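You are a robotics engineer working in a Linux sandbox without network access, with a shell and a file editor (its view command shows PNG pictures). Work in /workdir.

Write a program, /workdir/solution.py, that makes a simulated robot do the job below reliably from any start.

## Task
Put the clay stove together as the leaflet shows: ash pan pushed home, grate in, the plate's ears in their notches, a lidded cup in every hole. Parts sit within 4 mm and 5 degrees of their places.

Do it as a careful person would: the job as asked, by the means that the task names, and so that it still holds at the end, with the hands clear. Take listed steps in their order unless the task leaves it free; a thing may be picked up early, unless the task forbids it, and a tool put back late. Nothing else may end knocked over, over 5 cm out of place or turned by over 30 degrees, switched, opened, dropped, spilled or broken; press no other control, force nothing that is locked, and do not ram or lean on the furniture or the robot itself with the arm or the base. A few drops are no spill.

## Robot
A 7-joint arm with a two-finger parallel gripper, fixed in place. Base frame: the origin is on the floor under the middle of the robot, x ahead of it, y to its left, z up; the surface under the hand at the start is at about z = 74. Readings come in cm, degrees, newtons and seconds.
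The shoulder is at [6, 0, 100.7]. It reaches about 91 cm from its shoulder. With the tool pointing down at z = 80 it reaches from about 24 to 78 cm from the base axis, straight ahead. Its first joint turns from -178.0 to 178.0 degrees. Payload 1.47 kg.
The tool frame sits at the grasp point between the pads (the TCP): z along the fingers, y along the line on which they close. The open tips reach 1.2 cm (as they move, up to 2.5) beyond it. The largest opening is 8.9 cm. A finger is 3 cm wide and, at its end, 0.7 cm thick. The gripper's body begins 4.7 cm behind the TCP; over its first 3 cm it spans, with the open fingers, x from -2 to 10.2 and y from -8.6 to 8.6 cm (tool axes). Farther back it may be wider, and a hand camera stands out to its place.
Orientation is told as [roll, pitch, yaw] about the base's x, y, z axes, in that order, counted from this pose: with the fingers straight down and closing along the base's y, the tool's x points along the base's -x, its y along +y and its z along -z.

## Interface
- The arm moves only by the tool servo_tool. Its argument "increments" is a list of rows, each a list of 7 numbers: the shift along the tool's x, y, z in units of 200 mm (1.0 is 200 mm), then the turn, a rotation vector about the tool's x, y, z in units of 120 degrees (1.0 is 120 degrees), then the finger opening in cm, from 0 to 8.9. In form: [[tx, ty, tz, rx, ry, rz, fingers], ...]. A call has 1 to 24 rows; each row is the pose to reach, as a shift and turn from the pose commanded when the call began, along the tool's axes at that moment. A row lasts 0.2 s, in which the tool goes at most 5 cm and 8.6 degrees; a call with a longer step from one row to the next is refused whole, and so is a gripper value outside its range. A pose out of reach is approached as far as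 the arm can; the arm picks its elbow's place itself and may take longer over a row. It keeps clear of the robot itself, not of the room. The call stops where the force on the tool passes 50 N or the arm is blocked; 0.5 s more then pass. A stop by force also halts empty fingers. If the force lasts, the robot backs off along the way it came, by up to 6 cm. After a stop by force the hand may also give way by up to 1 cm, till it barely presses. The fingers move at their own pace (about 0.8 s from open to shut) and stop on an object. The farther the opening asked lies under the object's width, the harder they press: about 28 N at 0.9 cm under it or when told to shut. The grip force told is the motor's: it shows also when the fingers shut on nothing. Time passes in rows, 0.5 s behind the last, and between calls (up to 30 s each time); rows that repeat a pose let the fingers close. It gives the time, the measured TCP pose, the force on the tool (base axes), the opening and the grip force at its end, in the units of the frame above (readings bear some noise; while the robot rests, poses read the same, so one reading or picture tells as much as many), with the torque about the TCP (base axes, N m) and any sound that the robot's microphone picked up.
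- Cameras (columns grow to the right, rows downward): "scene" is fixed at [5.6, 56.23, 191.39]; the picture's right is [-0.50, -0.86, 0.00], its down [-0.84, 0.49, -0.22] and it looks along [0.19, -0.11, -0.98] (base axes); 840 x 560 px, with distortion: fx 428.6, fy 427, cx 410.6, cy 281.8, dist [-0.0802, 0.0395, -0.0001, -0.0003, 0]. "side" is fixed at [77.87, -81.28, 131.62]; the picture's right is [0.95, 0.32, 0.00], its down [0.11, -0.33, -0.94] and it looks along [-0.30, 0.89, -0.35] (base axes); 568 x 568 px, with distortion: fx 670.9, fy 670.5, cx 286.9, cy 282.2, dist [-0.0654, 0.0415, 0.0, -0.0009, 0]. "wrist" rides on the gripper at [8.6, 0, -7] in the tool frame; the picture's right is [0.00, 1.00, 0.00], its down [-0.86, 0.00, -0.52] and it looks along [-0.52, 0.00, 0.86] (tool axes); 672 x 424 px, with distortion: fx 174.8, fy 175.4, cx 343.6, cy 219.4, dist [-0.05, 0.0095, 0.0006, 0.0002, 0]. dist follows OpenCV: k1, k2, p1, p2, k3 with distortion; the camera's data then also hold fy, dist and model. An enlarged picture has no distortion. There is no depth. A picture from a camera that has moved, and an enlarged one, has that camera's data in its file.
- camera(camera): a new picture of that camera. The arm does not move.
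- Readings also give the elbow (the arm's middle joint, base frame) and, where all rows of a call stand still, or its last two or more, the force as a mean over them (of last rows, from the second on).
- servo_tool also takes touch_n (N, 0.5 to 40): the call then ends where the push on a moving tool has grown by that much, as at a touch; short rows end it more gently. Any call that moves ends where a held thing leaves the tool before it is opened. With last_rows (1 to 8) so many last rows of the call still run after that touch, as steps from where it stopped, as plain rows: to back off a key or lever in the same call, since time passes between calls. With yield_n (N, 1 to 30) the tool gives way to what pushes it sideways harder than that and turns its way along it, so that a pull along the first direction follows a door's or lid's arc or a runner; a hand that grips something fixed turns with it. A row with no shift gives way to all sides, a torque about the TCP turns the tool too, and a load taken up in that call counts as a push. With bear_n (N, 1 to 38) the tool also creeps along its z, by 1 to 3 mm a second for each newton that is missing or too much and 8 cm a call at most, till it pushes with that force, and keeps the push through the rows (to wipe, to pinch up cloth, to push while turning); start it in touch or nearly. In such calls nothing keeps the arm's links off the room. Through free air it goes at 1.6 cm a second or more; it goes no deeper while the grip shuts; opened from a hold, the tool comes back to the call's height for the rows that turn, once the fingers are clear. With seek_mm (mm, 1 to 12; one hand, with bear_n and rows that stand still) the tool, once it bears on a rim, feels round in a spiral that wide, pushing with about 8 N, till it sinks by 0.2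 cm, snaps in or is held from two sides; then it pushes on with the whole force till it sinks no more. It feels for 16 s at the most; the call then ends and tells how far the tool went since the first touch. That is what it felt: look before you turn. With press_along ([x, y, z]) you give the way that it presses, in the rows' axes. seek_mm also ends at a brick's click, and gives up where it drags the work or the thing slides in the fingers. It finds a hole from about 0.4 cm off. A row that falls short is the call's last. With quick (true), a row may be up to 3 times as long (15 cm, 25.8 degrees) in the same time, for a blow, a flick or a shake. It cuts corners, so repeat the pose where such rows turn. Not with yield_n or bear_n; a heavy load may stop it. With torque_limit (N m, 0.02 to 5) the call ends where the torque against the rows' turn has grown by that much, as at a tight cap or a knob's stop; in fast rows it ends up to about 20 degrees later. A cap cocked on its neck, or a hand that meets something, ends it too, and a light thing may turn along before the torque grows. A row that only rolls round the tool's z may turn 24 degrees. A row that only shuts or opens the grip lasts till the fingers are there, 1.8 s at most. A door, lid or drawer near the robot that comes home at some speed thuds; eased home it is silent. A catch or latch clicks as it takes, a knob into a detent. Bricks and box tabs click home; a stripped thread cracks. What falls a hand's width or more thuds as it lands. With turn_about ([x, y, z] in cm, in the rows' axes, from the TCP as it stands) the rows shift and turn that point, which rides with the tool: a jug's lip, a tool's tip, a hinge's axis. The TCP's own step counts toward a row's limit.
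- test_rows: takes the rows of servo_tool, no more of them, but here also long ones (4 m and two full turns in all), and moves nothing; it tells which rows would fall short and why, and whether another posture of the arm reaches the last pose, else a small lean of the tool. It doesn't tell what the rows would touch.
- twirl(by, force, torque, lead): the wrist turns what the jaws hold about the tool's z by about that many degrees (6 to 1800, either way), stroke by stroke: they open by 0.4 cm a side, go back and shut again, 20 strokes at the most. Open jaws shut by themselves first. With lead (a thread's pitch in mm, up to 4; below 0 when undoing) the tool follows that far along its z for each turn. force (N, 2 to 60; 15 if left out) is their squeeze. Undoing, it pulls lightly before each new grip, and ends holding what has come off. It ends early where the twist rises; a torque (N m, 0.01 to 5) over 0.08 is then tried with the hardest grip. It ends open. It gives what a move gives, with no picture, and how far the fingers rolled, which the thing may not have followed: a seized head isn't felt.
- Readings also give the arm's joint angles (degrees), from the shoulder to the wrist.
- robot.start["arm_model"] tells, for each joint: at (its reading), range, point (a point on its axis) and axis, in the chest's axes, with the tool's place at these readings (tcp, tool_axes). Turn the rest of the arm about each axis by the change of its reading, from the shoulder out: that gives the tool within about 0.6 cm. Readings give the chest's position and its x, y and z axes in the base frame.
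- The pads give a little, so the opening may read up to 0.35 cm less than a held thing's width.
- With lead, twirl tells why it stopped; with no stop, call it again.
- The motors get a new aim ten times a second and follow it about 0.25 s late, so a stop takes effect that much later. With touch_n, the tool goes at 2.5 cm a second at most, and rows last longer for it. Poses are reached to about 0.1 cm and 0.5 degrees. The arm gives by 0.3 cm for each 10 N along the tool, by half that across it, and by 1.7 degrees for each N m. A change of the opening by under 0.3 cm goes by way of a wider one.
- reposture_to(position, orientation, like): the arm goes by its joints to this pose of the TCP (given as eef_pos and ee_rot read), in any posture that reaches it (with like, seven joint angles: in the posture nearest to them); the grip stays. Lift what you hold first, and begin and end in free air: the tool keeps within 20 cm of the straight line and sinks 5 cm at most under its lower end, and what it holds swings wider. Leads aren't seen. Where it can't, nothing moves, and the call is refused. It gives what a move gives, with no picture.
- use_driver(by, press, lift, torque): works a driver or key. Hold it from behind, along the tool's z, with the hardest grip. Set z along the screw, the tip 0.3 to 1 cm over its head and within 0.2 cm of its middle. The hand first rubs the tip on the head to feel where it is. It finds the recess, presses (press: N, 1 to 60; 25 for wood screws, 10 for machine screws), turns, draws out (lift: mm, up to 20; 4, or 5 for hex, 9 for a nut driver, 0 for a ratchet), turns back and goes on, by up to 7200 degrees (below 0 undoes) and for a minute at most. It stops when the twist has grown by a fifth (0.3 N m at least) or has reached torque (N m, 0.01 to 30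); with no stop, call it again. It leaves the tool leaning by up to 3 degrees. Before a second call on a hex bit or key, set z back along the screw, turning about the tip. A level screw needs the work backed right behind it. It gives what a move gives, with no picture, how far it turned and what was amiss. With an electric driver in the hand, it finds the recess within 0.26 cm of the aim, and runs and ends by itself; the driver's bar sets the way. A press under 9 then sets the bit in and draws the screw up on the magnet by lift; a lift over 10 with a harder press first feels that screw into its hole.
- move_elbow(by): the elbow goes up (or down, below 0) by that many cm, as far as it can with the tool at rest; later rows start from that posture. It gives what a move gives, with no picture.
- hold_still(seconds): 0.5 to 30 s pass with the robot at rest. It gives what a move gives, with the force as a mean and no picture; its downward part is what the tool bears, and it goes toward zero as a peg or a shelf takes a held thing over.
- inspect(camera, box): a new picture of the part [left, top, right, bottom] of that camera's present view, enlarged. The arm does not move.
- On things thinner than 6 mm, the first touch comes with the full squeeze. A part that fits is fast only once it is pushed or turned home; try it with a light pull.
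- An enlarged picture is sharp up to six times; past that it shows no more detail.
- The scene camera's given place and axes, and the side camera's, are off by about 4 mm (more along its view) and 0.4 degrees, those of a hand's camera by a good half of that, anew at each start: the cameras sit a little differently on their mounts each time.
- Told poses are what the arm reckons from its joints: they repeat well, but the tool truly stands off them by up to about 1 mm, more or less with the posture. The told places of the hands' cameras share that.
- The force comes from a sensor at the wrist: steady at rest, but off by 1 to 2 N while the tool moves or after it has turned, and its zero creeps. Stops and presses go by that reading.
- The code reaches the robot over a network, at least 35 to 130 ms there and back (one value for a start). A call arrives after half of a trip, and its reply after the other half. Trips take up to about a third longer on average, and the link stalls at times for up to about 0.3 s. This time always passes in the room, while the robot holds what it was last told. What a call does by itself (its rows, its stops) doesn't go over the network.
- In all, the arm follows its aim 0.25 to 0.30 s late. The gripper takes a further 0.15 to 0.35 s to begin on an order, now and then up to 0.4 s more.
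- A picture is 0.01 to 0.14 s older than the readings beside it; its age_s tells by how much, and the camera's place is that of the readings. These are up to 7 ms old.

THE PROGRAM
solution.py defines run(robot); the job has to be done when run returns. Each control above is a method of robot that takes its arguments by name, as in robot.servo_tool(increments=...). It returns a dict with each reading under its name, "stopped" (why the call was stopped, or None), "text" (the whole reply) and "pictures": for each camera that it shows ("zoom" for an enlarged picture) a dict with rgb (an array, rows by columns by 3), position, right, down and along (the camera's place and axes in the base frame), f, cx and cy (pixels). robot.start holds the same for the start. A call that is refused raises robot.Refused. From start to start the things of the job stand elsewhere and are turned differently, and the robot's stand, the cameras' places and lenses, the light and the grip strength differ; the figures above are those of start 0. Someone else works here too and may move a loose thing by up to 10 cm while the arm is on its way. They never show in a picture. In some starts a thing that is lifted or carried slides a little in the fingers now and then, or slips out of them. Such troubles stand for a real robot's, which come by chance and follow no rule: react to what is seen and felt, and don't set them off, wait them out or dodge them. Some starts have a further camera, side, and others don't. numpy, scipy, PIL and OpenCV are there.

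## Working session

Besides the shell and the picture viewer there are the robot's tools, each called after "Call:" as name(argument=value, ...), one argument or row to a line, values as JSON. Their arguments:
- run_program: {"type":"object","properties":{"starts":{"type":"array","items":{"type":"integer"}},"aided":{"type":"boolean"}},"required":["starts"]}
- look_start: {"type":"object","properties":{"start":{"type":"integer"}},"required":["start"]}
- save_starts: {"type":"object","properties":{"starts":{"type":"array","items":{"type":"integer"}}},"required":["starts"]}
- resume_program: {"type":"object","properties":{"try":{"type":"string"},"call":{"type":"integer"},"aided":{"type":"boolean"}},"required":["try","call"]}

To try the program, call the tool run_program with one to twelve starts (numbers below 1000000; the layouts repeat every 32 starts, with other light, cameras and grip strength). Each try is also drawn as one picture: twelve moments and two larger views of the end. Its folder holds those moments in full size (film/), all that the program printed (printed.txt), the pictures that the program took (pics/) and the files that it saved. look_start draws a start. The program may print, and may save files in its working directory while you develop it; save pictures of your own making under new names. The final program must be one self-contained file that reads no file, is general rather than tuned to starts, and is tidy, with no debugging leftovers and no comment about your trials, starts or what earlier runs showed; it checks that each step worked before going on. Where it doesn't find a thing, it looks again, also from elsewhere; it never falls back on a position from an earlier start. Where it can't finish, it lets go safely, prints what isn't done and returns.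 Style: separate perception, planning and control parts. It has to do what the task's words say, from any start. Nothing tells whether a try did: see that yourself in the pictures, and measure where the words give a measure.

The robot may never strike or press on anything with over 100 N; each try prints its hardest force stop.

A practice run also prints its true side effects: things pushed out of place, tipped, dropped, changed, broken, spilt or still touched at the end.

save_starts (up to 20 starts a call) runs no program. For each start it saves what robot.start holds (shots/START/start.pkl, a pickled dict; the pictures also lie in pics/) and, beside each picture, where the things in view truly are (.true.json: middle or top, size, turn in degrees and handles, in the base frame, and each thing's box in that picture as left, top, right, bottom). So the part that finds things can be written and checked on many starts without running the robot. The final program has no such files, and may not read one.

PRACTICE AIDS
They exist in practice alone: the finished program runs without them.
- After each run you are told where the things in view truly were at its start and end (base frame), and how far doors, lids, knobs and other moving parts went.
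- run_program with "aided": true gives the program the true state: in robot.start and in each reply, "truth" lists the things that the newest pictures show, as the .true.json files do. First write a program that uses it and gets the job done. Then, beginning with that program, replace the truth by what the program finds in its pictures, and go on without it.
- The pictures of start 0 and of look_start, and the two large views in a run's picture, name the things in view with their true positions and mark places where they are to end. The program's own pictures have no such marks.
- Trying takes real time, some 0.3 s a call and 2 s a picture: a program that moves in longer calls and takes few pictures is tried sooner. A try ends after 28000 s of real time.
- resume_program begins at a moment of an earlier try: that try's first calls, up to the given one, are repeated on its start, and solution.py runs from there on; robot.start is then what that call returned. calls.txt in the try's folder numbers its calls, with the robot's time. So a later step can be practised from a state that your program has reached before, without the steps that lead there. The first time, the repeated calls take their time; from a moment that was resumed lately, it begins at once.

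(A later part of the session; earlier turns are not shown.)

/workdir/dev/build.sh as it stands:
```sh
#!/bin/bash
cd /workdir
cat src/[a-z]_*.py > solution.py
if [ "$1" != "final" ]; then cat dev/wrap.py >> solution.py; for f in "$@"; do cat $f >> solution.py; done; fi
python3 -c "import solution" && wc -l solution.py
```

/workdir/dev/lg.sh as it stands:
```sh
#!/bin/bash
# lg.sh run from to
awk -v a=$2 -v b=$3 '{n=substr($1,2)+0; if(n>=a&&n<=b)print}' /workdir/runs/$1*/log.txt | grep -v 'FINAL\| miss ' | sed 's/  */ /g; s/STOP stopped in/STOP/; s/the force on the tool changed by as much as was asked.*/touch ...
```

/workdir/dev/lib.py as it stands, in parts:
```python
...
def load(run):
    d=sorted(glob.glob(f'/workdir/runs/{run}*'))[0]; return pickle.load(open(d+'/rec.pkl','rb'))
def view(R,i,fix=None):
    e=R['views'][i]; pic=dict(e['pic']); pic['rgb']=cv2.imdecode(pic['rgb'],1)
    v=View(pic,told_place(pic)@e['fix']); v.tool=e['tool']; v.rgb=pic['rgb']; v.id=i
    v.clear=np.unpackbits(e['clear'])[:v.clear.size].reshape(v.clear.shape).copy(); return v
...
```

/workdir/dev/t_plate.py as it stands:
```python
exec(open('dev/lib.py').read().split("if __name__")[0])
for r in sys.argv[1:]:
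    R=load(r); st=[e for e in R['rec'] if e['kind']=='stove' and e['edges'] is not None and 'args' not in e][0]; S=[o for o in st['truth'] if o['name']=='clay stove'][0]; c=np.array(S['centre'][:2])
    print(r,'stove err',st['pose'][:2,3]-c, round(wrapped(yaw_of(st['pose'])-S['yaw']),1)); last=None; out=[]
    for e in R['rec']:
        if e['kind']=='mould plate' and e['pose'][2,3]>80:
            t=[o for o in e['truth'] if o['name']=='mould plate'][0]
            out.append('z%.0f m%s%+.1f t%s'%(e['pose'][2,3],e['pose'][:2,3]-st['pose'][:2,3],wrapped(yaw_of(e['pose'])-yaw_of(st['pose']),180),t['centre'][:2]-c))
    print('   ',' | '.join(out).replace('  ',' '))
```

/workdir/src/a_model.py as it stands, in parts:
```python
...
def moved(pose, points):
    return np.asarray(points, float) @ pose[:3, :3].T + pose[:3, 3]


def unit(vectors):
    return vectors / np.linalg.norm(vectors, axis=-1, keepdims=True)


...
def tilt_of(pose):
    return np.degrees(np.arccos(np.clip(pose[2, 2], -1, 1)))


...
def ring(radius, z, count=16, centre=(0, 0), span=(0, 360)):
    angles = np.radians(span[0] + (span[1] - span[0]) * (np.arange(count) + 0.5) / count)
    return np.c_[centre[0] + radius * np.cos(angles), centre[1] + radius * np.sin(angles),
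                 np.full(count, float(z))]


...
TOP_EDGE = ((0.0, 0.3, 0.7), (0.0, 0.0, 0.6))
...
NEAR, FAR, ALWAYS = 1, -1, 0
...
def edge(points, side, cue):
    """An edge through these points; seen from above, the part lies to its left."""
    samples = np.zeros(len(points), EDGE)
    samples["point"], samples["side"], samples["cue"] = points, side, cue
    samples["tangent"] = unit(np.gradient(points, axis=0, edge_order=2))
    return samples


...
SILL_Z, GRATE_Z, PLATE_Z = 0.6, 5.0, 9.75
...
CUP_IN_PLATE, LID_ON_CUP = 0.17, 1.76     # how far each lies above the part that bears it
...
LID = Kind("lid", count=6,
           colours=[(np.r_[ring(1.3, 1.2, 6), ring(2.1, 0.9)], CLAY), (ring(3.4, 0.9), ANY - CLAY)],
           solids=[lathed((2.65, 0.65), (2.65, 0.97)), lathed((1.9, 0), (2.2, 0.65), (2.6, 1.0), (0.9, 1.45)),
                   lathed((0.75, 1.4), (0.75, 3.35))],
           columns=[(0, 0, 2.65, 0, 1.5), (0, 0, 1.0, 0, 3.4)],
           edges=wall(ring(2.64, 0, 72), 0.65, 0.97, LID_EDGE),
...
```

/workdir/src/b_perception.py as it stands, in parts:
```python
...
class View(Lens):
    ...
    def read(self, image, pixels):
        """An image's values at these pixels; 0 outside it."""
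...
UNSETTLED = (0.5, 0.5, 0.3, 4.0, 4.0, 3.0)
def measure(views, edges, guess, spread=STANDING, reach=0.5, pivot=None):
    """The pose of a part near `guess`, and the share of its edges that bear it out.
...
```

```bash
cd /workdir; python3 dev/t_plate.py 020_start2 020_start4 020_start7 2>&1 | cut -c1-700; grep -n "fit_plate\|fit_cups" runs/020_start4/log.txt
```

```text
020_start2 stove err [ 0.01 -0.01] 0.1
    z87 m[-0.07 -0.11]+0.0 t[-0.1 -0.1] | z84 m[-0.06 -0.02]-0.0 t[-0.1 0. ] | z84 m[-0.08 -0.08]+0.1 t[-0.1 0. ] | z84 m[-0. -0.]-0.1 t[-0.1 0. ] | z84 m[-0.03 -0.04]-0.2 t[-0.1 0. ] | z84 m[-0.04 -0.01]+0.1 t[-0.1 0. ] | z84 m[-0.06 -0.05]-0.3 t[-0.1 0. ] | z84 m[-0.04 -0. ]-0.1 t[-0.1 0. ]
020_start4 stove err [-0.08 -0.09] 0.2
    z87 m[-0.22 -0.1 ]-0.3 t[-0.2 -0.1] | z84 m[0.  0.11]-0.3 t[0. 0.1] | z84 m[0.06 0.15]-0.4 t[0. 0.1] | z84 m[0.09 0.12]-0.2 t[0. 0.1] | z84 m[0.06 0.18]-0.3 t[0. 0.1] | z84 m[0.06 0.18]-0.4 t[0. 0.1] | z84 m[0.05 0.17]-0.1 t[0. 0.1] | z84 m[0.05 0.13]-0.4 t[0. 0.1] | z84 m[0.01 0.18]-0.0 t[0. 0.1]
020_start7 stove err [ 0.02 -0.03] -0.1
    z87 m[-0.01 0.06]+0.4 t[0. 0.1] | z84 m[0.01 0.01]-0.1 t[0.1 0. ] | z84 m[ 0.08 -0.04]-0.2 t[0.1 0. ] | z84 m[ 0.07 -0.05]-0.1 t[0.1 0. ] | z84 m[ 0.11 -0.02]-0.4 t[0.1 0. ] | z84 m[ 0.03 -0. ]+0.0 t[0.1 0. ] | z84 m[ 0.08 -0.04]-0.3 t[0.1 0. ] | z84 m[ 0.07 -0.04]-0.0 t[0.1 0. ]
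100:[85 158]  > fit_plate
125:[105 189]  > fit_cups
162:[135 229]  > fit_cups
```

```bash
cd /workdir; dev/lg.sh 020_start4 85 106 220; grep FINAL runs/020_start4/log.txt
```

```text
[85 158] measure pic 85 grate [31.72 45.99 79.05] yaw -30.0 tilt 0.2 share 0.97 moved [ 0.02 0.04 -0.01] err [-0.08 -0.01 0.05] dyaw 0.0 true tilt 0
[85 158] > fit_plate
[85 158] > seat mould plate
[85 158] > pick mould plate[16.83 75.06 74. ]
[86 162] . servo 13 [16.74,74.53,90.93] [0.0,29.7,-101.5] F [0.2,0.2,-0.1] w 5.01 q [62,44,28,78,-35,34,24] 
[88 163] world pic 88 cup(39.8,19.5) cup(47.7,35.6) cup(53.5,20.5) cup(57.4,33.2) cup(58.5,11.6) cup(62.7,24.0) lid(32.6,13.3) lid(48.3,9.8) lid(50.6,0.5) lid(61.3,2.6) lid(42.9,27.4) lid(29.9,24.5) plate(16.7,74.9)
[89 163] measure pic 89 mould plate [16.71 74.99 74. ] yaw 138.8 tilt 0.0 share 0.89 moved [-0.02 0.05 0. ] err [-0.09 -0.11 0. ] dyaw -0.2 true tilt 0
[90 165] . servo 7 [16.6,74.49,82.19] [-0.3,30.0,-101.2] F [0.3,0.0,-0.1] w 5.01 q [64,51,23,80,-39,24,28] 
[92 166] measure pic 92 mould plate [16.71 75. 74. ] yaw 138.8 tilt 0.0 share 0.89 moved [-0. 0.01 -0. ] err [-0.09 -0.1 -0. ] dyaw -0.2 true tilt 0
[93 168] . servo 3 [16.57,74.45,81.87] [0.2,30.3,-101.0] F [0.4,0.3,-0.5] w 5.01 q [65,51,22,81,-40,24,28] 
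[94 170] . servo 9 6 [16.59,74.46,78.68] [0.1,30.2,-101.0] F [-0.3,-0.1,-0.1] w 5.01 q [66,55,20,80,-41,21,30] 
[95 172] . servo 1 [16.58,74.47,78.7] [-0.4,29.9,-101.2] F [-0.5,0.0,0.1] w 2.19 q [66,55,20,80,-40,21,29] 
[95 172] > insert
[96 176] . servo 17 [31.41,45.25,92.16] [0.3,29.9,-104.9] F [-0.1,0.3,-5.6] w 2.19 q [-15,-4,76,137,36,18,-45] 
[96 176] held [ 0.29 0.55 -2.96] yaw 135.0 tilt 0 [86.9,91.5]
[98 177] measure pic 98 mould plate [31.5 45.81 87.08] yaw 134.8 tilt 0.2 share 0.88 moved [-0. -0.02 -0.29] err [-0.1 -0.09 0.08] dyaw -0.2 true tilt 0
[99 179] . servo 3 [31.62,45.4,92.24] [0.2,29.8,-104.4] F [-0.3,-0.1,-5.7] w 2.19 q [-16,-3,77,136,34,18,-44] 
[99 179] held [ 0.18 0.6 -2.94] yaw 135.0 tilt 0 [87.1,91.6]
[100 181] . servo 7 4 [31.62,45.44,90.07] [-0.1,30.0,-104.5] F [0.2,0.2,-5.6] w 2.19 q [-12,6,73,139,16,11,-31] 
[100 181] held [ 0.18 0.56 -2.87] yaw 135.0 tilt 0 [84.9,89.4]
[101 184] . servo 14 8 [31.61,45.44,88.79] [0.0,29.9,-104.9] F [-0.6,-0.5,-2.6] w 2.19 q [-6,8,65,140,8,8,-25] STOP row 12: touch
[101 184] held [ 0.19 0.56 -2.89] yaw 135.0 tilt 0 [83.7,88.1]
[102 186] . servo 1 [31.6,45.51,88.81] [0.0,29.9,-105.0] F [0.2,-0.2,-0.3] w 4.95 q [-5,8,65,140,8,8,-25] 
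[103 188] . servo 9 [31.57,45.45,101.12] [0.2,30.2,-104.9] F [0.0,-0.2,-0.4] w 4.95 q [-7,-20,61,129,44,39,-48] 
[105 189] measure pic 105 mould plate [31.72 46.03 83.78] yaw 134.8 tilt 0.2 share 0.80 moved [-0.02 0.08 -0.01] err [-0.08 -0.07 0.08] dyaw -0.2 true tilt 0
[105 189] > fit_cups
[105 189] > seat_all cup
[105 189] > seat cup mould plate[31.72 46.03 83.76]
[105 189] > pick cup[47.69 35.55 74. ]
[106 192] . servo 8 [27.63,38.28,110.04] [0.0,-0.1,-119.5] F [-0.1,0.2,-0.6] w 6.75 q [-20,-24,65,102,21,89,-18] 
[427 672]  FINAL clay stove [ 0.  -0.   5.3] 0 0
[427 672]  FINAL ash pan [ 0.   -5.52  2.2 ] 0 0
[427 672]  FINAL fire grate [ 0.  -0.   6.7] -57 0
[427 672]  FINAL mould plate [-0.07  0.21 11.9 ] -180 0
[427 672]  FINAL clay cake cup [ 5.87 -3.18 11.1 ] 4 0
[427 672]  FINAL clay cup lid [ 5.94  3.68 13.4 ] 12 0
[427 672]  FINAL clay cake cup [ 5.87  3.61 11.1 ] -16 0
[427 672]  FINAL clay cup lid [-0.07 -6.43 13.4 ] 36 0
[427 672]  FINAL clay cake cup [-5.87  3.61 11.1 ] -155 0
[427 672]  FINAL clay cup lid [ 0.    6.93 13.4 ] -162 0
[427 672]  FINAL clay cake cup [ 0.    6.93 11.1 ] 124 0
[427 672]  FINAL clay cup lid [-5.87  3.61 13.4 ] 44 0
[427 672]  FINAL clay cake cup [-6.01 -3.18 11.1 ] 36 0
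[427 672]  FINAL clay cup lid [-6.08 -3.11 13.4 ] -34 0
[427 672]  FINAL clay cake cup [-0.07 -6.43 11.1 ] 15 0
[427 672]  FINAL clay cup lid [ 5.8  -3.25 13.4 ] 65 0
```

```bash
cd /workdir; dev/build.sh
```

```text
1850 solution.py
```

Call:
run_program(
  starts=[9,10,14,15,16,17,18,19,21],
  aided=true,
)

```text
start 9: the program ran to its end; ended at 688 s after 437 calls; force stops 0; side effects: none; picture: runs/021_start9/film.png
truly, at the start (base frame, cm): clay stove middle [39.7, 47.4, 79.3], turned -45.0 degrees; ash pan middle [-1.4, 64.9, 75.6], turned -146.0 degrees; fire grate middle [12.6, 50.1, 75.7], turned -16.0 degrees; mould plate middle [23.0, 77.7, 76.2], turned 8.0 degrees; clay cake cup middle [57.3, 35.2, 75.2], turned -34.0 degrees; clay cup lid middle [47.4, 30.5, 75.7], turned 81.0 degrees; clay cake cup middle [28.8, 27.8, 75.2], turned 172.0 degrees; clay cup lid middle [23.1, 36.0, 75.7], turned -59.0 degrees; clay cake cup middle [53.3, 2.6, 75.2], turned 23.0 degrees; clay cup lid middle [72.3, 17.1, 75.7], turned -44.0 degrees; clay cake cup middle [47.3, 11.7, 75.2], turned -9.0 degrees; clay cup lid middle [42.2, 22.7, 75.7], turned -53.0 degrees; clay cake cup middle [52.5, 24.0, 75.2], turned -50.0 degrees; clay cup lid middle [66.8, 30.0, 75.7], turned -58.0 degrees; clay cake cup middle [63.9, 21.4, 75.2], turned 31.0 degrees; clay cup lid middle [62.5, 8.3, 75.7], turned 129.0 degrees
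truly, at the end (base frame, cm): clay stove middle [39.7, 47.4, 79.3], turned -45.0 degrees; ash pan middle [35.7, 43.5, 76.2], turned -45.0 degrees; fire grate middle [39.7, 47.5, 80.7], turned -45.0 degrees; mould plate middle [39.6, 47.4, 85.9], turned -45.0 degrees; clay cake cup middle [44.4, 52.2, 85.1], turned -3.0 degrees; clay cup lid middle [46.2, 45.7, 87.4], turned 157.0 degrees; clay cake cup middle [37.9, 54.1, 85.1], turned -99.0 degrees; clay cup lid middle [44.4, 52.2, 87.4], turned -92.0 degrees; clay cake cup middle [34.8, 42.6, 85.1], turned 128.0 degrees; clay cup lid middle [41.5, 41.0, 87.4], turned -11.0 degrees; clay cake cup middle [41.5, 40.9, 85.1], turned 20.0 degrees; clay cup lid middle [37.9, 54.1, 87.4], turned -27.0 degrees; clay cake cup middle [46.2, 45.7, 85.1], turned -5.0 degrees; clay cup lid middle [33.1, 49.2, 87.4], turned -29.0 degrees; clay cake cup middle [33.1, 49.2, 85.1], turned 46.0 degrees; clay cup lid middle [34.8, 42.6, 87.4], turned 168.0 degrees
lids: the lid does not sit properly
The stove is put together.

start 10: the program ran to its end; ended at 585 s after 385 calls; force stops 0; side effects: none; picture: runs/021_start10/film.png
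truly, at the start (base frame, cm): clay stove middle [50.0, 10.0, 79.3], turned -90.0 degrees; ash pan middle [34.0, 53.2, 75.6], turned -5.0 degrees; fire grate middle [31.5, 27.5, 75.7], turned -89.0 degrees; mould plate middle [56.8, 36.0, 76.2], turned -179.0 degrees; clay cake cup middle [62.2, -7.1, 75.2], turned 60.0 degrees; clay cup lid middle [40.9, -7.2, 75.7], turned -61.0 degrees; clay cake cup middle [55.6, -16.8, 75.2], turned 153.0 degrees; clay cup lid middle [57.5, -28.0, 75.7], turned 29.0 degrees; clay cake cup middle [57.6, -41.4, 75.2], turned -123.0 degrees; clay cup lid middle [42.4, -40.1, 75.7], turned 91.0 degrees; clay cake cup middle [31.7, 9.0, 75.2], turned 25.0 degrees; clay cup lid middle [32.3, -1.1, 75.7], turned -77.0 degrees; clay cake cup middle [33.8, -27.3, 75.2], turned -11.0 degrees; clay cup lid middle [33.8, -35.6, 75.7], turned 92.0 degrees; clay cake cup middle [45.7, -18.0, 75.2], turned 66.0 degrees; clay cup lid middle [31.5, -11.8, 75.7], turned 54.0 degrees
truly, at the end (base frame, cm): clay stove middle [50.0, 10.0, 79.3], turned -90.0 degrees; ash pan middle [44.4, 10.0, 76.2], turned -91.0 degrees; fire grate middle [50.1, 10.1, 80.7], turned -119.0 degrees; mould plate middle [50.1, 10.1, 85.9], turned 90.0 degrees; clay cake cup middle [56.9, 10.1, 85.1], turned 90.0 degrees; clay cup lid middle [56.8, 10.2, 87.4], turned -6.0 degrees; clay cake cup middle [53.5, 16.0, 85.1], turned -117.0 degrees; clay cup lid middle [46.7, 16.0, 87.4], turned 73.0 degrees; clay cake cup middle [43.2, 10.1, 85.1], turned -17.0 degrees; clay cup lid middle [43.3, 10.1, 87.4], turned 151.0 degrees; clay cake cup middle [46.7, 16.0, 85.1], turned -173.0 degrees; clay cup lid middle [53.4, 16.1, 87.4], turned -46.0 degrees; clay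 cake cup middle [46.7, 4.2, 85.1], turned 49.0 degrees; clay cup lid middle [46.7, 4.2, 87.4], turned 152.0 degrees; clay cake cup middle [53.6, 4.2, 85.1], turned 141.0 degrees; clay cup lid middle [53.6, 4.3, 87.4], turned 83.0 degrees
The stove is put together.

start 14: the program ran to its end; ended at 1206 s after 724 calls; force stops 0; side effects: none; picture: runs/021_start14/film.png
truly, at the start (base frame, cm): clay stove middle [36.5, 48.5, 79.3], turned -41.0 degrees; ash pan middle [-1.1, 67.0, 75.6], turned 37.0 degrees; fire grate middle [13.2, 46.1, 75.7], turned -49.0 degrees; mould plate middle [24.1, 78.0, 76.2], turned 149.0 degrees; clay cake cup middle [66.3, 14.1, 75.2], turned 156.0 degrees; clay cup lid middle [52.3, 27.6, 75.7], turned 134.0 degrees; clay cake cup middle [56.3, 41.3, 75.2], turned 121.0 degrees; clay cup lid middle [23.3, 33.8, 75.7], turned 160.0 degrees; clay cake cup middle [72.3, 24.1, 75.2], turned 175.0 degrees; clay cup lid middle [43.7, 25.6, 75.7], turned -133.0 degrees; clay cake cup middle [50.0, 35.6, 75.2], turned -40.0 degrees; clay cup lid middle [29.9, 26.0, 75.7], turned -41.0 degrees; clay cake cup middle [60.2, 29.9, 75.2], turned -40.0 degrees; clay cup lid middle [37.9, 17.7, 75.7], turned -7.0 degrees; clay cake cup middle [56.8, 4.5, 75.2], turned 120.0 degrees; clay cup lid middle [53.5, 17.8, 75.7], turned 150.0 degrees
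truly, at the end (base frame, cm): clay stove middle [36.5, 48.5, 79.3], turned -41.0 degrees; ash pan middle [32.8, 44.4, 76.2], turned -41.0 degrees; fire grate middle [36.6, 48.5, 80.7], turned -76.0 degrees; mould plate middle [36.5, 48.4, 85.9], turned 139.0 degrees; clay cake cup middle [38.9, 42.0, 85.1], turned -156.0 degrees; clay cup lid middle [34.3, 54.8, 87.4], turned 157.0 degrees; clay cake cup middle [34.3, 54.8, 85.1], turned -146.0 degrees; clay cup lid middle [40.9, 53.4, 87.4], turned 163.0 degrees; clay cake cup middle [29.8, 49.7, 85.1], turned -167.0 degrees; clay cup lid middle [38.8, 42.0, 87.4], turned -105.0 degrees; clay cake cup middle [40.9, 53.5, 85.1], turned -66.0 degrees; clay cup lid middle [32.2, 43.2, 87.4], turned -39.0 degrees; clay cake cup middle [43.2, 47.0, 85.1], turned 38.0 degrees; clay cup lid middle [43.2, 46.9, 87.4], turned 11.0 degrees; clay cake cup middle [32.1, 43.2, 85.1], turned -131.0 degrees; clay cup lid middle [29.7, 49.7, 87.4], turned -161.0 degrees
ash pan: the lid is no longer where it was
ash pan: the lid is hard to reach
lids: the lid does not sit properly
lids: the lid does not sit properly
lids: the lid does not sit properly
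lids: the lid does not sit properly
lids: the lid does not sit properly
lids: the lid does not sit properly
lids: the lid does not sit properly
The stove is put together.

start 15: the program ran to its end; ended at 593 s after 378 calls; force stops 0; side effects: none; picture: runs/021_start15/film.png
truly, at the start (base frame, cm): clay stove middle [35.4, 49.5, 79.3], turned -45.0 degrees; ash pan middle [-1.1, 60.7, 75.6], turned 46.0 degrees; fire grate middle [12.1, 47.5, 75.7], turned -52.0 degrees; mould plate middle [11.5, 79.9, 76.2], turned 27.0 degrees; clay cake cup middle [44.7, 22.9, 75.2], turned 60.0 degrees; clay cup lid middle [31.3, 24.1, 75.7], turned -38.0 degrees; clay cake cup middle [59.3, 35.0, 75.2], turned -21.0 degrees; clay cup lid middle [74.3, 21.6, 75.7], turned -37.0 degrees; clay cake cup middle [67.1, 29.4, 75.2], turned -35.0 degrees; clay cup lid middle [51.6, 17.0, 75.7], turned -45.0 degrees; clay cake cup middle [46.6, 34.7, 75.2], turned -99.0 degrees; clay cup lid middle [19.4, 37.2, 75.7], turned -59.0 degrees; clay cake cup middle [52.4, 26.4, 75.2], turned 128.0 degrees; clay cup lid middle [37.8, 17.8, 75.7], turned 63.0 degrees; clay cake cup middle [61.2, 17.6, 75.2], turned -140.0 degrees; clay cup lid middle [54.6, 6.7, 75.7], turned 68.0 degrees
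truly, at the end (base frame, cm): clay stove middle [35.4, 49.5, 79.3], turned -45.0 degrees; ash pan middle [31.4, 45.6, 76.2], turned -45.0 degrees; fire grate middle [35.4, 49.6, 80.7], turned -82.0 degrees; mould plate middle [35.4, 49.6, 85.9], turned -45.0 degrees; clay cake cup middle [42.0, 47.9, 85.1], turned 104.0 degrees; clay cup lid middle [33.6, 56.2, 87.4], turned -17.0 degrees; clay cake cup middle [33.6, 56.2, 85.1], turned 23.0 degrees; clay cup lid middle [30.6, 44.8, 87.4], turned 9.0 degrees; clay cake cup middle [37.2, 43.1, 85.1], turned 10.0 degrees; clay cup lid middle [28.9, 51.5, 87.4], turned 5.0 degrees; clay cake cup middle [40.2, 54.4, 85.1], turned -114.0 degrees; clay cup lid middle [40.3, 54.4, 87.4], turned -85.0 degrees; clay cake cup middle [28.9, 51.4, 85.1], turned 116.0 degrees; clay cup lid middle [42.0, 47.9, 87.4], turned 82.0 degrees; clay cake cup middle [30.6, 44.8, 85.1], turned -51.0 degrees; clay cup lid middle [37.2, 43.1, 87.4], turned 106.0 degrees
The stove is put together.

start 16: the program ran to its end; ended at 558 s after 377 calls; force stops 0; side effects: none; picture: runs/021_start16/film.png
truly, at the start (base frame, cm): clay stove middle [50.0, 15.0, 79.3], turned -90.0 degrees; ash pan middle [38.2, 64.5, 75.6], turned 10.0 degrees; fire grate middle [31.8, 37.5, 75.7], turned -15.0 degrees; mould plate middle [69.3, 47.0, 76.2], turned 32.0 degrees; clay cake cup middle [59.2, -6.7, 75.2], turned -73.0 degrees; clay cup lid middle [38.0, -31.7, 75.7], turned -134.0 degrees; clay cake cup middle [56.9, -23.5, 75.2], turned 96.0 degrees; clay cup lid middle [29.9, 18.0, 75.7], turned 74.0 degrees; clay cake cup middle [63.8, -34.7, 75.2], turned -79.0 degrees; clay cup lid middle [39.9,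 -22.5, 75.7], turned 121.0 degrees; clay cake cup middle [47.2, -3.8, 75.2], turned 165.0 degrees; clay cup lid middle [30.0, 1.6, 75.7], turned -78.0 degrees; clay cake cup middle [49.7, -14.0, 75.2], turned 15.0 degrees; clay cup lid middle [29.9, -8.5, 75.7], turned -107.0 degrees; clay cake cup middle [48.9, -28.4, 75.2], turned -172.0 degrees; clay cup lid middle [28.0, -18.4, 75.7], turned 128.0 degrees
truly, at the end (base frame, cm): clay stove middle [50.0, 15.0, 79.3], turned -90.0 degrees; ash pan middle [44.5, 15.0, 76.2], turned -90.0 degrees; fire grate middle [50.0, 15.1, 80.7], turned -45.0 degrees; mould plate middle [50.0, 15.1, 85.9], turned 90.0 degrees; clay cake cup middle [53.5, 21.0, 85.1], turned 2.0 degrees; clay cup lid middle [43.2, 15.1, 87.4], turned -73.0 degrees; clay cake cup middle [46.6, 21.0, 85.1], turned 111.0 degrees; clay cup lid middle [56.7, 15.0, 87.4], turned 45.0 degrees; clay cake cup middle [43.2, 15.0, 85.1], turned 26.0 degrees; clay cup lid middle [46.6, 21.0, 87.4], turned -178.0 degrees; clay cake cup middle [56.7, 15.0, 85.1], turned -120.0 degrees; clay cup lid middle [53.3, 21.0, 87.4], turned -60.0 degrees; clay cake cup middle [53.4, 9.1, 85.1], turned 90.0 degrees; clay cup lid middle [53.3, 9.0, 87.4], turned -77.0 degrees; clay cake cup middle [46.6, 9.1, 85.1], turned -126.0 degrees; clay cup lid middle [46.6, 9.1, 87.4], turned -174.0 degrees
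The stove is put together.

start 17: the program ran to its end; ended at 580 s after 379 calls; force stops 0; side effects: none; picture: runs/021_start17/film.png
truly, at the start (base frame, cm): clay stove middle [35.2, 43.8, 79.3], turned -45.0 degrees; ash pan middle [-8.2, 62.3, 75.6], turned 16.0 degrees; fire grate middle [10.7, 49.8, 75.7], turned -22.0 degrees; mould plate middle [20.9, 73.9, 76.2], turned 151.0 degrees; clay cake cup middle [48.3, 30.2, 75.2], turned 8.0 degrees; clay cup lid middle [23.7, 27.3, 75.7], turned -126.0 degrees; clay cake cup middle [75.3, 15.7, 75.2], turned 105.0 degrees; clay cup lid middle [58.5, 26.0, 75.7], turned 160.0 degrees; clay cake cup middle [67.8, 23.5, 75.2], turned -40.0 degrees; clay cup lid middle [43.1, 5.8, 75.7], turned -144.0 degrees; clay cake cup middle [59.0, -2.7, 75.2], turned -76.0 degrees; clay cup lid middle [36.0, 21.0, 75.7], turned 142.0 degrees; clay cake cup middle [55.4, 36.5, 75.2], turned -25.0 degrees; clay cup lid middle [67.5, 10.2, 75.7], turned -142.0 degrees; clay cake cup middle [54.5, 16.3, 75.2], turned -47.0 degrees; clay cup lid middle [32.8, 12.2, 75.7], turned -29.0 degrees
truly, at the end (base frame, cm): clay stove middle [35.2, 43.8, 79.3], turned -45.0 degrees; ash pan middle [31.3, 39.8, 76.2], turned -44.0 degrees; fire grate middle [35.2, 43.8, 80.7], turned -51.0 degrees; mould plate middle [35.3, 43.8, 85.9], turned 135.0 degrees; clay cake cup middle [40.2, 48.7, 85.1], turned 55.0 degrees; clay cup lid middle [40.2, 48.7, 87.4], turned 179.0 degrees; clay cake cup middle [37.1, 37.3, 85.1], turned 151.0 degrees; clay cup lid middle [41.8, 42.1, 87.4], turned 177.0 degrees; clay cake cup middle [28.7, 45.6, 85.1], turned -11.0 degrees; clay cup lid middle [37.2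, 37.4, 87.4], turned -101.0 degrees; clay cake cup middle [30.4, 39.1, 85.1], turned 45.0 degrees; clay cup lid middle [33.4, 50.4, 87.4], turned 167.0 degrees; clay cake cup middle [33.5, 50.5, 85.1], turned 64.0 degrees; clay cup lid middle [30.5, 39.1, 87.4], turned -96.0 degrees; clay cake cup middle [41.9, 42.1, 85.1], turned 29.0 degrees; clay cup lid middle [28.7, 45.7, 87.4], turned 1.0 degrees
The stove is put together.

start 18: the program ran to its end; ended at 820 s after 530 calls; force stops 0; side effects: none; picture: runs/021_start18/film.png
truly, at the start (base frame, cm): clay stove middle [38.0, 48.3, 79.3], turned -49.0 degrees; ash pan middle [4.1, 64.4, 75.6], turned 40.0 degrees; fire grate middle [17.1, 41.7, 75.7], turned -48.0 degrees; mould plate middle [27.4, 78.4, 76.2], turned 140.0 degrees; clay cake cup middle [57.1, 38.1, 75.2], turned -63.0 degrees; clay cup lid middle [47.3, 30.5, 75.7], turned 18.0 degrees; clay cake cup middle [66.2, 33.7, 75.2], turned -56.0 degrees; clay cup lid middle [26.8, 31.0, 75.7], turned 135.0 degrees; clay cake cup middle [74.5, 24.1, 75.2], turned 68.0 degrees; clay cup lid middle [60.3, 4.6, 75.7], turned -152.0 degrees; clay cake cup middle [39.5, 16.9, 75.2], turned 44.0 degrees; clay cup lid middle [33.7, 24.3, 75.7], turned 78.0 degrees; clay cake cup middle [56.8, 24.8, 75.2], turned -54.0 degrees; clay cup lid middle [53.1, 15.7, 75.7], turned -161.0 degrees; clay cake cup middle [69.3, 11.5, 75.2], turned 153.0 degrees; clay cup lid middle [48.0, 4.8, 75.7], turned -53.0 degrees
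truly, at the end (base frame, cm): clay stove middle [38.0, 48.3, 79.3], turned -49.0 degrees; ash pan middle [33.8, 44.7, 76.2], turned -48.0 degrees; fire grate middle [38.0, 48.3, 80.7], turned -60.0 degrees; mould plate middle [38.0, 48.3, 85.9], turned 131.0 degrees; clay cake cup middle [43.1, 52.7, 85.1], turned -50.0 degrees; clay cup lid middle [36.5, 55.0, 87.4], turned 54.0 degrees; clay cake cup middle [31.5, 50.5, 85.1], turned -44.0 degrees; clay cup lid middle [44.5, 46.1, 87.4], turned 84.0 degrees; clay cake cup middle [39.3, 41.5, 85.1], turned 94.0 degrees; clay cup lid middle [32.9, 43.8, 87.4], turned -95.0 degrees; clay cake cup middle [44.5, 46.1, 85.1], turned 115.0 degrees; clay cup lid middle [43.1, 52.6, 87.4], turned 87.0 degrees; clay cake cup middle [36.7, 55.0, 85.1], turned 32.0 degrees; clay cup lid middle [31.5, 50.5, 87.4], turned -118.0 degrees; clay cake cup middle [33.0, 43.8, 85.1], turned -106.0 degrees; clay cup lid middle [39.3, 41.6, 87.4], turned -12.0 degrees
lids: the lid does not sit properly
lids: the lid does not sit properly
lids: the lid does not sit properly
The stove is put together.

start 19: the program ran to its end; ended at 744 s after 483 calls; force stops 0; side effects: none; picture: runs/021_start19/film.png
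truly, at the start (base frame, cm): clay stove middle [38.9, -38.9, 79.3], turned -135.0 degrees; ash pan middle [55.6, 0.8, 75.6], turned -44.0 degrees; fire grate middle [42.7, -18.1, 75.7], turned -139.0 degrees; mould plate middle [75.0, -29.0, 76.2], turned -146.0 degrees; clay cake cup middle [25.5, -51.0, 75.2], turned -149.0 degrees; clay cup lid middle [21.4, -59.8, 75.7], turned -158.0 degrees; clay cake cup middle [5.8, -77.0, 75.2], turned 5.0 degrees; clay cup lid middle [16.1, -48.7, 75.7], turned -133.0 degrees; clay cake cup middle [-1.9, -52.0, 75.2], turned 20.0 degrees; clay cup lid middle [8.6, -60.6, 75.7], turned 170.0 degrees; clay cake cup middle [25.7, -23.4, 75.2], turned 53.0 degrees; clay cup lid middle [0.6, -66.5, 75.7], turned 15.0 degrees; clay cake cup middle [27.7, -65.7, 75.2], turned 59.0 degrees; clay cup lid middle [4.4, -45.6, 75.7], turned -116.0 degrees; clay cake cup middle [12.9, -70.0, 75.2], turned -133.0 degrees; clay cup lid middle [19.4, -30.2, 75.7], turned -175.0 degrees
truly, at the end (base frame, cm): clay stove middle [38.9, -38.9, 79.3], turned -135.0 degrees; ash pan middle [35.0, -35.0, 76.2], turned -135.0 degrees; fire grate middle [39.0, -38.9, 80.7], turned -154.0 degrees; mould plate middle [39.0, -39.0, 85.9], turned -135.0 degrees; clay cake cup middle [40.8, -32.5, 85.1], turned -103.0 degrees; clay cup lid middle [37.3, -45.6, 87.4], turned -144.0 degrees; clay cake cup middle [34.1, -34.2, 85.1], turned -44.0 degrees; clay cup lid middle [43.9, -43.8, 87.4], turned -106.0 degrees; clay cake cup middle [32.4, -40.8, 85.1], turned 83.0 degrees; clay cup lid middle [40.9, -32.5, 87.4], turned -145.0 degrees; clay cake cup middle [43.8, -43.8, 85.1], turned 7.0 degrees; clay cup lid middle [34.1, -34.1, 87.4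], turned 61.0 degrees; clay cake cup middle [37.3, -45.6, 85.1], turned 11.0 degrees; clay cup lid middle [32.5, -40.8, 87.4], turned -89.0 degrees; clay cake cup middle [45.6, -37.3, 85.1], turned -164.0 degrees; clay cup lid middle [45.5, -37.2, 87.4], turned 159.0 degrees
ash pan: the lid is no longer where it was
ash pan: the lid does not stand as expected
ash pan: the lid does not stand as expected
cups: the cup does not sit properly
The stove is put together.

start 21: the program ran to its end; ended at 1279 s after 817 calls; force stops 0; side effects: none; picture: runs/021_start21/film.png
truly, at the start (base frame, cm): clay stove middle [55.0, 0.0, 79.3], turned -90.0 degrees; ash pan middle [37.2, 40.9, 75.6], turned -4.0 degrees; fire grate middle [37.9, 15.8, 75.7], turned -87.0 degrees; mould plate middle [63.3, 30.6, 76.2], turned 23.0 degrees; clay cake cup middle [63.6, -21.1, 75.2], turned -73.0 degrees; clay cup lid middle [36.8, 4.2, 75.7], turned 165.0 degrees; clay cake cup middle [62.4, -29.9, 75.2], turned -115.0 degrees; clay cup lid middle [43.6, -20.5, 75.7], turned 22.0 degrees; clay cake cup middle [64.2, -42.6, 75.2], turned 143.0 degrees; clay cup lid middle [36.0, -40.4, 75.7], turned -90.0 degrees; clay cake cup middle [53.4, -17.0, 75.2], turned -136.0 degrees; clay cup lid middle [32.9, -22.8, 75.7], turned 79.0 degrees; clay cake cup middle [48.5, -29.5, 75.2], turned -30.0 degrees; clay cup lid middle [34.6, -6.4, 75.7], turned -36.0 degrees; clay cake cup middle [48.9, -49.1, 75.2], turned -124.0 degrees; clay cup lid middle [39.2, -31.1, 75.7], turned 99.0 degrees
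truly, at the end (base frame, cm): clay stove middle [55.0, 0.0, 79.3], turned -90.0 degrees; ash pan middle [49.5, 0.0, 76.2], turned -90.0 degrees; fire grate middle [55.1, 0.0, 80.7], turned -117.0 degrees; mould plate middle [55.1, 0.0, 85.9], turned -90.0 degrees; clay cake cup middle [58.4, -5.8, 85.1], turned -40.0 degrees; clay cup lid middle [58.4, -5.9, 87.4], turned -130.0 degrees; clay cake cup middle [51.7, -5.9, 85.1], turned -84.0 degrees; clay cup lid middle [58.4, 5.8, 87.4], turned 58.0 degrees; clay cake cup middle [51.7, 5.8, 85.1], turned 174.0 degrees; clay cup lid middle [48.2, -0.2, 87.4], turned -29.0 degrees; clay cake cup middle [61.9, 0.1, 85.1], turned 164.0 degrees; clay cup lid middle [51.6, 5.8, 87.4], turned 124.0 degrees; clay cake cup middle [58.5, 5.8, 85.1], turned -44.0 degrees; clay cup lid middle [61.8, 0.1, 87.4], turned -15.0 degrees; clay cake cup middle [48.3, -0.1, 85.1], turned -136.0 degrees; clay cup lid middle [51.6, -5.9, 87.4], turned 128.0 degrees
ash pan: the arm did not arrive: stopped in row 15: the held thing left the tool
lids: the lid does not sit properly
lids: the lid does not sit properly
lids: the lid does not sit properly
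lids: the lid does not sit properly
lids: the lid does not sit properly
lids: the lid does not sit properly
lids: the lid does not sit properly
lids: the lid does not sit properly
lids: the lid does not sit properly
The stove is put together.
```

```bash
cd /workdir; python3 dev/sum.py 021 | cut -c1-140 | grep -v SILH; for s in 9 14 18 21; do echo "-- $s"; grep -B1 "SETBACK the lid does not sit" runs/021_start$s/log.txt | grep measure | sed 's/  */ /g' | cut -c1-200; done
```

```text
== 021_start10 ['[385 585]  END real 596 cpu 19 pics 102']
   final 15 0 [] [0.1, 0.14, 0.14, 0.22, 0.28]
== 021_start14 ['[724 1206]  END real 1173 cpu 52 pics 186']
   [21 44] SETBACK the lid is no longer where it was
   [28 53] SETBACK the lid is hard to reach
   [292 491] SETBACK the lid does not sit properly
   [337 570] SETBACK the lid does not sit properly
   final 15 0 [] [0.1, 0.11, 0.11, 0.21, 0.3]
== 021_start15 ['[378 593]  END real 597 cpu 19 pics 102']
   final 15 0 [] [0.11, 0.1, 0.1, 0.17, 0.25]
== 021_start16 ['[377 558]  END real 583 cpu 19 pics 102']
   final 15 0 [] [0, 0.1, 0.1, 0.15, 0.15]
== 021_start17 ['[379 580]  END real 614 cpu 19 pics 102']
   final 15 0 [] [0.11, 0, 0.1, 0.21, 0.29]
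== 021_start18 ['[530 820]  END real 795 cpu 33 pics 138']
   [279 431] SETBACK the lid does not sit properly
   [324 509] SETBACK the lid does not sit properly
   final 15 0 [] [0.05, 0, 0, 0.14, 0.21]
== 021_start19 ['[483 744]  END real 729 cpu 32 pics 132']
   [36 63] SETBACK the lid is no longer where it was
   [48 76] SETBACK the lid does not stand as expected
   [69 108] SETBACK the lid does not stand as expected
   [185 304] SETBACK the cup does not sit properly
   final 15 0 [] [0.02, 0.1, 0.14, 0.22, 0.29]
== 021_start21 ['[817 1279]  END real 1263 cpu 59 pics 209']
   [58 94] SETBACK stopped in row 15: the held thing left the tool
   [296 455] SETBACK the lid does not sit properly
   [341 529] SETBACK the lid does not sit properly
   final 15 0 [] [0, 0.1, 0.1, 0.14, 0.2]
== 021_start9 ['[437 688]  END real 728 cpu 24 pics 116']
   [276 438] SETBACK the lid does not sit properly
   final 15 0 [] [0.11, 0.1, 0.1, 0.14, 0.17]
-- 9
[276 438] measure pic 276 lid [44.83 52.39 86.08] yaw 90.1 tilt 10.1 share 0.76 moved [0.3 0.16 0.41] err [0.7 0.33 0.35] dyaw 0.0 true tilt 0
-- 14
[292 491] measure pic 292 lid [41.41 53.86 86.14] yaw 3.6 tilt 10.0 share 0.78 moved [0.25 0.31 0.41] err [0.62 0.57 0.42] dyaw 0.0 true tilt 0
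[337 570] measure pic 337 lid [41.38 53.86 86.17] yaw 18.6 tilt 10.3 share 0.76 moved [0.24 0.23 0.46] err [0.6 0.57 0.44] dyaw 0.0 true tilt 0
[382 648] measure pic 382 lid [41.43 53.82 86.18] yaw -26.3 tilt 10.4 share 0.75 moved [0.29 0.27 0.45] err [0.63 0.55 0.45] dyaw 0.0 true tilt 0
[427 728] measure pic 427 lid [41.39 53.78 86.12] yaw 18.7 tilt 10.0 share 0.79 moved [0.23 0.27 0.4 ] err [0.55 0.53 0.39] dyaw 0.0 true tilt 0
[473 808] measure pic 473 lid [41.38 53.8 86.12] yaw -25.9 tilt 9.8 share 0.79 moved [0.21 0.31 0.35] err [0.49 0.57 0.39] dyaw 0.0 true tilt 0
[518 885] measure pic 518 lid [41.17 53.91 86.13] yaw -26.2 tilt 10.5 share 0.88 moved [0.07 0.36 0.39] err [0.49 0.63 0.4 ] dyaw 0.0 true tilt 0
[563 961] measure pic 563 lid [41.26 53.88 86.21] yaw -26.1 tilt 10.1 share 0.75 moved [0.16 0.27 0.44] err [0.51 0.73 0.48] dyaw 0.0 true tilt 0
-- 18
[279 431] measure pic 279 lid [43.28 53.15 86.1 ] yaw 11.1 tilt 10.0 share 0.78 moved [0.09 0.32 0.42] err [0.16 0.74 0.37] dyaw 0.0 true tilt 0
[324 509] measure pic 324 lid [43.37 53.15 86.24] yaw 10.6 tilt 11.1 share 0.75 moved [0.2 0.34 0.51] err [0.47 0.72 0.51] dyaw 0.0 true tilt 0
[390 610] measure pic 390 lid [36.92 55.39 86.15] yaw -19.0 tilt 10.6 share 0.79 moved [0.15 0.29 0.43] err [0.35 0.68 0.42] dyaw 0.0 true tilt 0
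-- 21
[296 455] measure pic 296 lid [62.39 -0.04 86.16] yaw 17.0 tilt 11.1 share 0.81 moved [0.35 0. 0.49] err [0.8 0.16 0.42] dyaw 0.0 true tilt 0
[341 529] measure pic 341 lid [62.39 -0.04 86.03] yaw 31.9 tilt 9.8 share 0.81 moved [ 0.34 -0.01 0.38] err [0.68 0.09 0.31] dyaw 0.0 true tilt 0
[387 608] measure pic 387 lid [62.36 -0.03 86.33] yaw 32.4 tilt 9.6 share 0.74 moved [0.2 0. 0.39] err [ 0.84 -0.04 0.61] dyaw 0.0 true tilt 0
[432 680] measure pic 432 lid [62.35 0.09 86.02] yaw 17.7 tilt 9.8 share 0.83 moved [ 0.36 -0.06 0.3 ] err [ 0.73 -0.07 0.29] dyaw 0.0 true tilt 0
[498 781] measure pic 498 lid [58.97 5.76 86.03] yaw -30.0 tilt 10.0 share 0.79 moved [ 0.34 -0.03 0.33] err [ 0.76 -0.01 0.31] dyaw 0.0 true tilt 0
[564 884] measure pic 564 lid [58.91 -5.98 86.03] yaw -46.8 tilt 9.8 share 0.82 moved [ 0.38 -0.06 0.35] err [0.7 0.08 0.31] dyaw 0.0 true tilt 0
[609 957] measure pic 609 lid [58.9 -5.93 86.1 ] yaw 13.9 tilt 10.4 share 0.76 moved [ 0.35 -0.02 0.43] err [ 0.8 -0.19 0.38] dyaw 0.0 true tilt 0
[654 1029] measure pic 654 lid [58.89 -5.9 86.04] yaw 28.6 tilt 10.1 share 0.81 moved [ 0.38 -0.01 0.38] err [0.79 0.06 0.31] dyaw 0.0 true tilt 0
[699 1102] measure pic 699 lid [58.93 -5.9 86.11] yaw 29.0 tilt 10.5 share 0.78 moved [ 0.35 -0.05 0.41] err [0.83 0.08 0.38] dyaw 0.0 true tilt 0
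```

```bash
cd /workdir; cat dev/lib.py; python3 dev/lib.py 021_start21 296 498; dev/lg.sh 021_start21 283 297 200
```

```text
import sys,pickle,json,glob,time,os
sys.path.insert(0,'/workdir/dev'); from montage import montage
exec(''.join(open(f).read() for f in sorted(glob.glob('/workdir/src/[a-z]_*.py'))))
np.set_printoptions(precision=2,suppress=True,linewidth=170)
N={'clay stove':STOVE,'ash pan':PAN,'fire grate':GRATE,'mould plate':PLATE,'clay cake cup':CUP,'clay cup lid':LID}
K={k.name:k for k in N.values()}
def load(run):
    d=sorted(glob.glob(f'/workdir/runs/{run}*'))[0]; return pickle.load(open(d+'/rec.pkl','rb'))
def view(R,i,fix=None):
    e=R['views'][i]; pic=dict(e['pic']); pic['rgb']=cv2.imdecode(pic['rgb'],1)
    v=View(pic,told_place(pic)@e['fix']); v.tool=e['tool']; v.rgb=pic['rgb']; v.id=i
    v.clear=np.unpackbits(e['clear'])[:v.clear.size].reshape(v.clear.shape).copy(); return v
def draw(v,edges,pose,im=None):
    if im is None:
        im=np.array(v.rgb[...,::-1]); im=(255*(im/255.)**0.75).astype(np.uint8); im[v.clear==0]=im[v.clear==0]//4*3+np.array([50,0,0],np.uint8)
        cv2.putText(im,str(v.id),(5,25),0,0.8,(255,255,0),2)
    if edges is None: return im
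    P=inverse(v.pose)@pose
    pts,nm,_=find_edges(v,edges,P,0.12)
    q=moved(P,edges['point']); facing=-(np.cross(edges['tangent']@P[:3,:3].T,P[:3,2])*unit(q)).sum(1)
    for p in v.project(moved(pose,edges['point'][(edges['side']==0)|(edges['side']*facing>0.03)])): cv2.circle(im,tuple(int(round(x)) for x in p),1,(0,0,255),-1)
    ok=np.abs((moved(P,pts)*nm).sum(1))<0.07
    for p in v.project(moved(pose,pts[ok])): cv2.circle(im,tuple(int(round(x)) for x in p),1,(0,255,0),-1)
    return im
if __name__=='__main__':
    R=load(sys.argv[1]); ims=[]
    for i in map(int,sys.argv[2:]):
        v=view(R,i); im=draw(v,None,None)
        rs=[r for r in R['rec'] if r['id']==i]
        for r in {r['kind']:r for r in rs}.values(): im=draw(v,r['edges'],r['pose'],im)
        ims.append(im)
    montage(ims,'/workdir/view/m.jpg',2 if len(ims)<5 else 3,672 if len(ims)<5 else 520)
[283 436] . servo 3 [36.55,-12.5,81.68] [-0.1,0.0,164.4] F [-0.6,0.2,0.4] w 3.44 q [-9,-11,-14,156,-4,34,-4] 
[284 438] . servo 9 6 [36.61,-12.49,78.4] [-0.1,0.0,164.4] F [-0.2,0.0,-0.2] w 3.44 q [-8,-4,-14,157,-2,26,-5] 
[285 440] . servo 1 [36.61,-12.49,78.41] [-0.1,0.0,164.4] F [-0.1,-0.1,0.0] w 1.48 q [-8,-4,-14,157,-2,26,-5] 
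[285 440] > insert cup[61.96 -0.05 83.92]
[286 444] . servo 15 [61.98,0.1,93.63] [0.2,0.3,-171.2] F [-0.1,-0.1,-0.4] w 1.48 q [3,18,-3,98,1,63,-9] 
[286 444] held [-0.08 0. -2.73] yaw -3.0 tilt 0 [89.2,92.6]
[288 445] measure pic 288 lid [61.93 0.08 89.15] yaw 17.0 tilt 0.6 share 0.84 moved [-0.03 0. -0.03] err [ 0.02 -0.02 0.05] dyaw 0.0 true tilt 0
[289 445] measure pic 289 cup [61.93 -0.03 83.92] yaw -58.0 tilt 0.0 share 0.98 moved [-0.04 0.02 0. ] err [ 0.03 -0.03 0.02] dyaw 0.0 true tilt 0
[290 446] . servo 3 [62.01,0.01,93.62] [0.0,-0.5,-170.8] F [0.1,0.0,-0.5] w 1.48 q [2,19,-3,98,1,64,-10] 
[290 446] held [-0.11 -0.01 -2.72] yaw -3.0 tilt 0 [89.2,92.6]
[291 448] . servo 7 4 [61.99,-0.01,91.39] [0.0,-0.5,-171.2] F [0.0,0.0,-0.3] w 1.48 q [2,20,-3,100,1,61,-9] 
[291 448] held [-0.09 0.01 -2.69] yaw -3.0 tilt 1 [87.0,90.4]
[292 451] . servo 14 8 [62.08,-0.04,90.11] [0.0,0.0,-171.2] F [0.3,-0.2,0.5] w 1.48 q [2,21,-3,101,1,58,-10] STOP row 13: touch
[292 451] held [-0.08 -0.06 -2.71] yaw -3.0 tilt 0 [85.7,89.0]
[293 453] . servo 1 [61.98,-0.08,90.13] [0.0,0.0,-171.2] F [0.1,0.1,0.1] w 3.35 q [2,20,-3,101,1,58,-10] 
[294 454] . servo 5 [61.98,-0.07,94.99] [0.0,0.1,-171.2] F [0.0,0.1,-0.1] w 3.35 q [2,18,-3,97,1,65,-10] 
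[296 455] measure pic 296 lid [62.39 -0.04 86.16] yaw 17.0 tilt 11.1 share 0.81 moved [0.35 0. 0.49] err [0.8 0.16 0.42] dyaw 0.0 true tilt 0
[296 455] SETBACK the lid does not sit properly
[296 455] > recover
[296 455] > free_hand
[297 457] . servo 1 [61.99,-0.07,94.95] [0.0,0.0,-171.2] F [0.0,-0.1,-0.1] w 4.67 q [2,18,-3,97,1,65,-10] 
```

View /workdir/view/m.jpg

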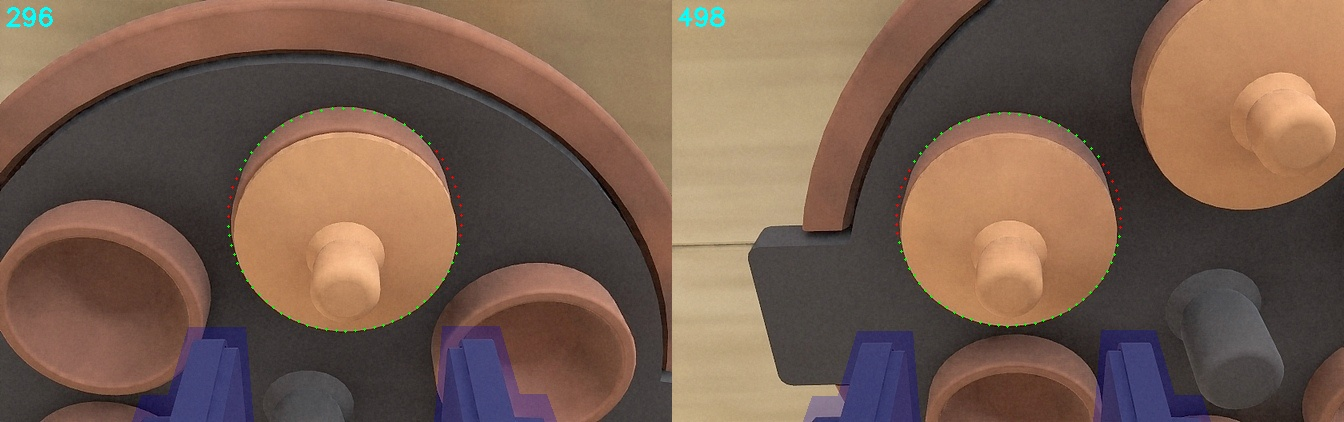

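```bash
cd /workdir; cat > dev/t_conf.py <<'E'
exec(open('dev/lib.py').read().split("if __name__")[0])
def variant(cue): return np.r_[edge(ring(2.655,0.98,72),FAR,TOP_EDGE),edge(ring(2.655,0.98,72),NEAR,cue)]
def variant2(cue): return np.r_[edge(ring(2.655,0.98,72),FAR,TOP_EDGE),edge(ring(2.655,0.8,72),NEAR,cue)]
V={'old':LID.seated_edges,'a':variant(((-1.2,.5,.5),)*2),'b':variant(((-1.2,.5,.5),(-.8,1,0))),'c':variant2(((-1.2,.5,.5),(-.8,1,0)))}
res={k:[] for k in V}
for d in sorted(glob.glob('runs/02[01]*')):
    R=load(d[5:]); ids=Counter(e['id'] for e in R['rec'])
    for e in R['rec']:
        if e['kind']=='lid' and e.get('args') and e['args'][0]==UNSETTLED and len(e['edges'])==72 and ids[e['id']]==1:
            v=view(R,e['id'])
            for k,E in V.items():
                p,s=measure([v],E,e['guess'],UNSETTLED)
                t=min((o for o in e['truth'] if o['name']=='clay cup lid'),key=lambda o:np.linalg.norm(o['centre']-p[:3,3]))
                m=moved(p,LID.middle); dirn=unit((v.pose[:3,3]-m)*[1,1,0])
                res[k].append((tilt_of(p),s,np.hypot(*(m[:2]-t['centre'][:2])),(m[:2]-t['centre'][:2])@dirn[:2],p[2,3]-(74+PLATE_Z+CUP_IN_PLATE+LID_ON_CUP),t['tilt']))
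for k,r in res.items():
    r=np.array(r); print(k,len(r)); print(np.percentile(r,[0,10,50,90,100],axis=0))
E
python3 dev/t_conf.py
```

```text
old 92
[[ 0.08  0.72  0.01 -0.07 -0.07  0.  ]
 [ 0.3   0.78  0.04 -0.04 -0.05  0.  ]
 [ 1.71  0.97  0.1   0.06  0.02  0.  ]
 [10.13  1.    0.64  0.63  0.43  0.  ]
 [11.12  1.    0.74  0.73  0.65  0.  ]]
a 92
[[ 0.01  0.87  0.01 -0.07 -0.07  0.  ]
 [ 0.26  0.96  0.04 -0.04 -0.05  0.  ]
 [ 1.72  0.99  0.08  0.05 -0.    0.  ]
 [ 2.02  1.    0.15  0.13  0.06  0.  ]
 [ 2.25  1.    0.22  0.19  0.09  0.  ]]
b 92
[[ 0.01  0.87  0.01 -0.07 -0.07  0.  ]
 [ 0.26  0.96  0.04 -0.04 -0.05  0.  ]
 [ 1.72  0.99  0.08  0.05 -0.    0.  ]
 [ 2.02  1.    0.15  0.13  0.06  0.  ]
 [ 2.25  1.    0.22  0.19  0.09  0.  ]]
c 92
[[ 0.25  0.84  0.01 -0.13 -0.09  0.  ]
 [ 0.56  0.96  0.03 -0.09 -0.07  0.  ]
 [ 0.8   0.99  0.08  0.01 -0.02  0.  ]
 [ 1.71  1.    0.13  0.09  0.04  0.  ]
 [ 1.98  1.    0.19  0.14  0.08  0.  ]]
```

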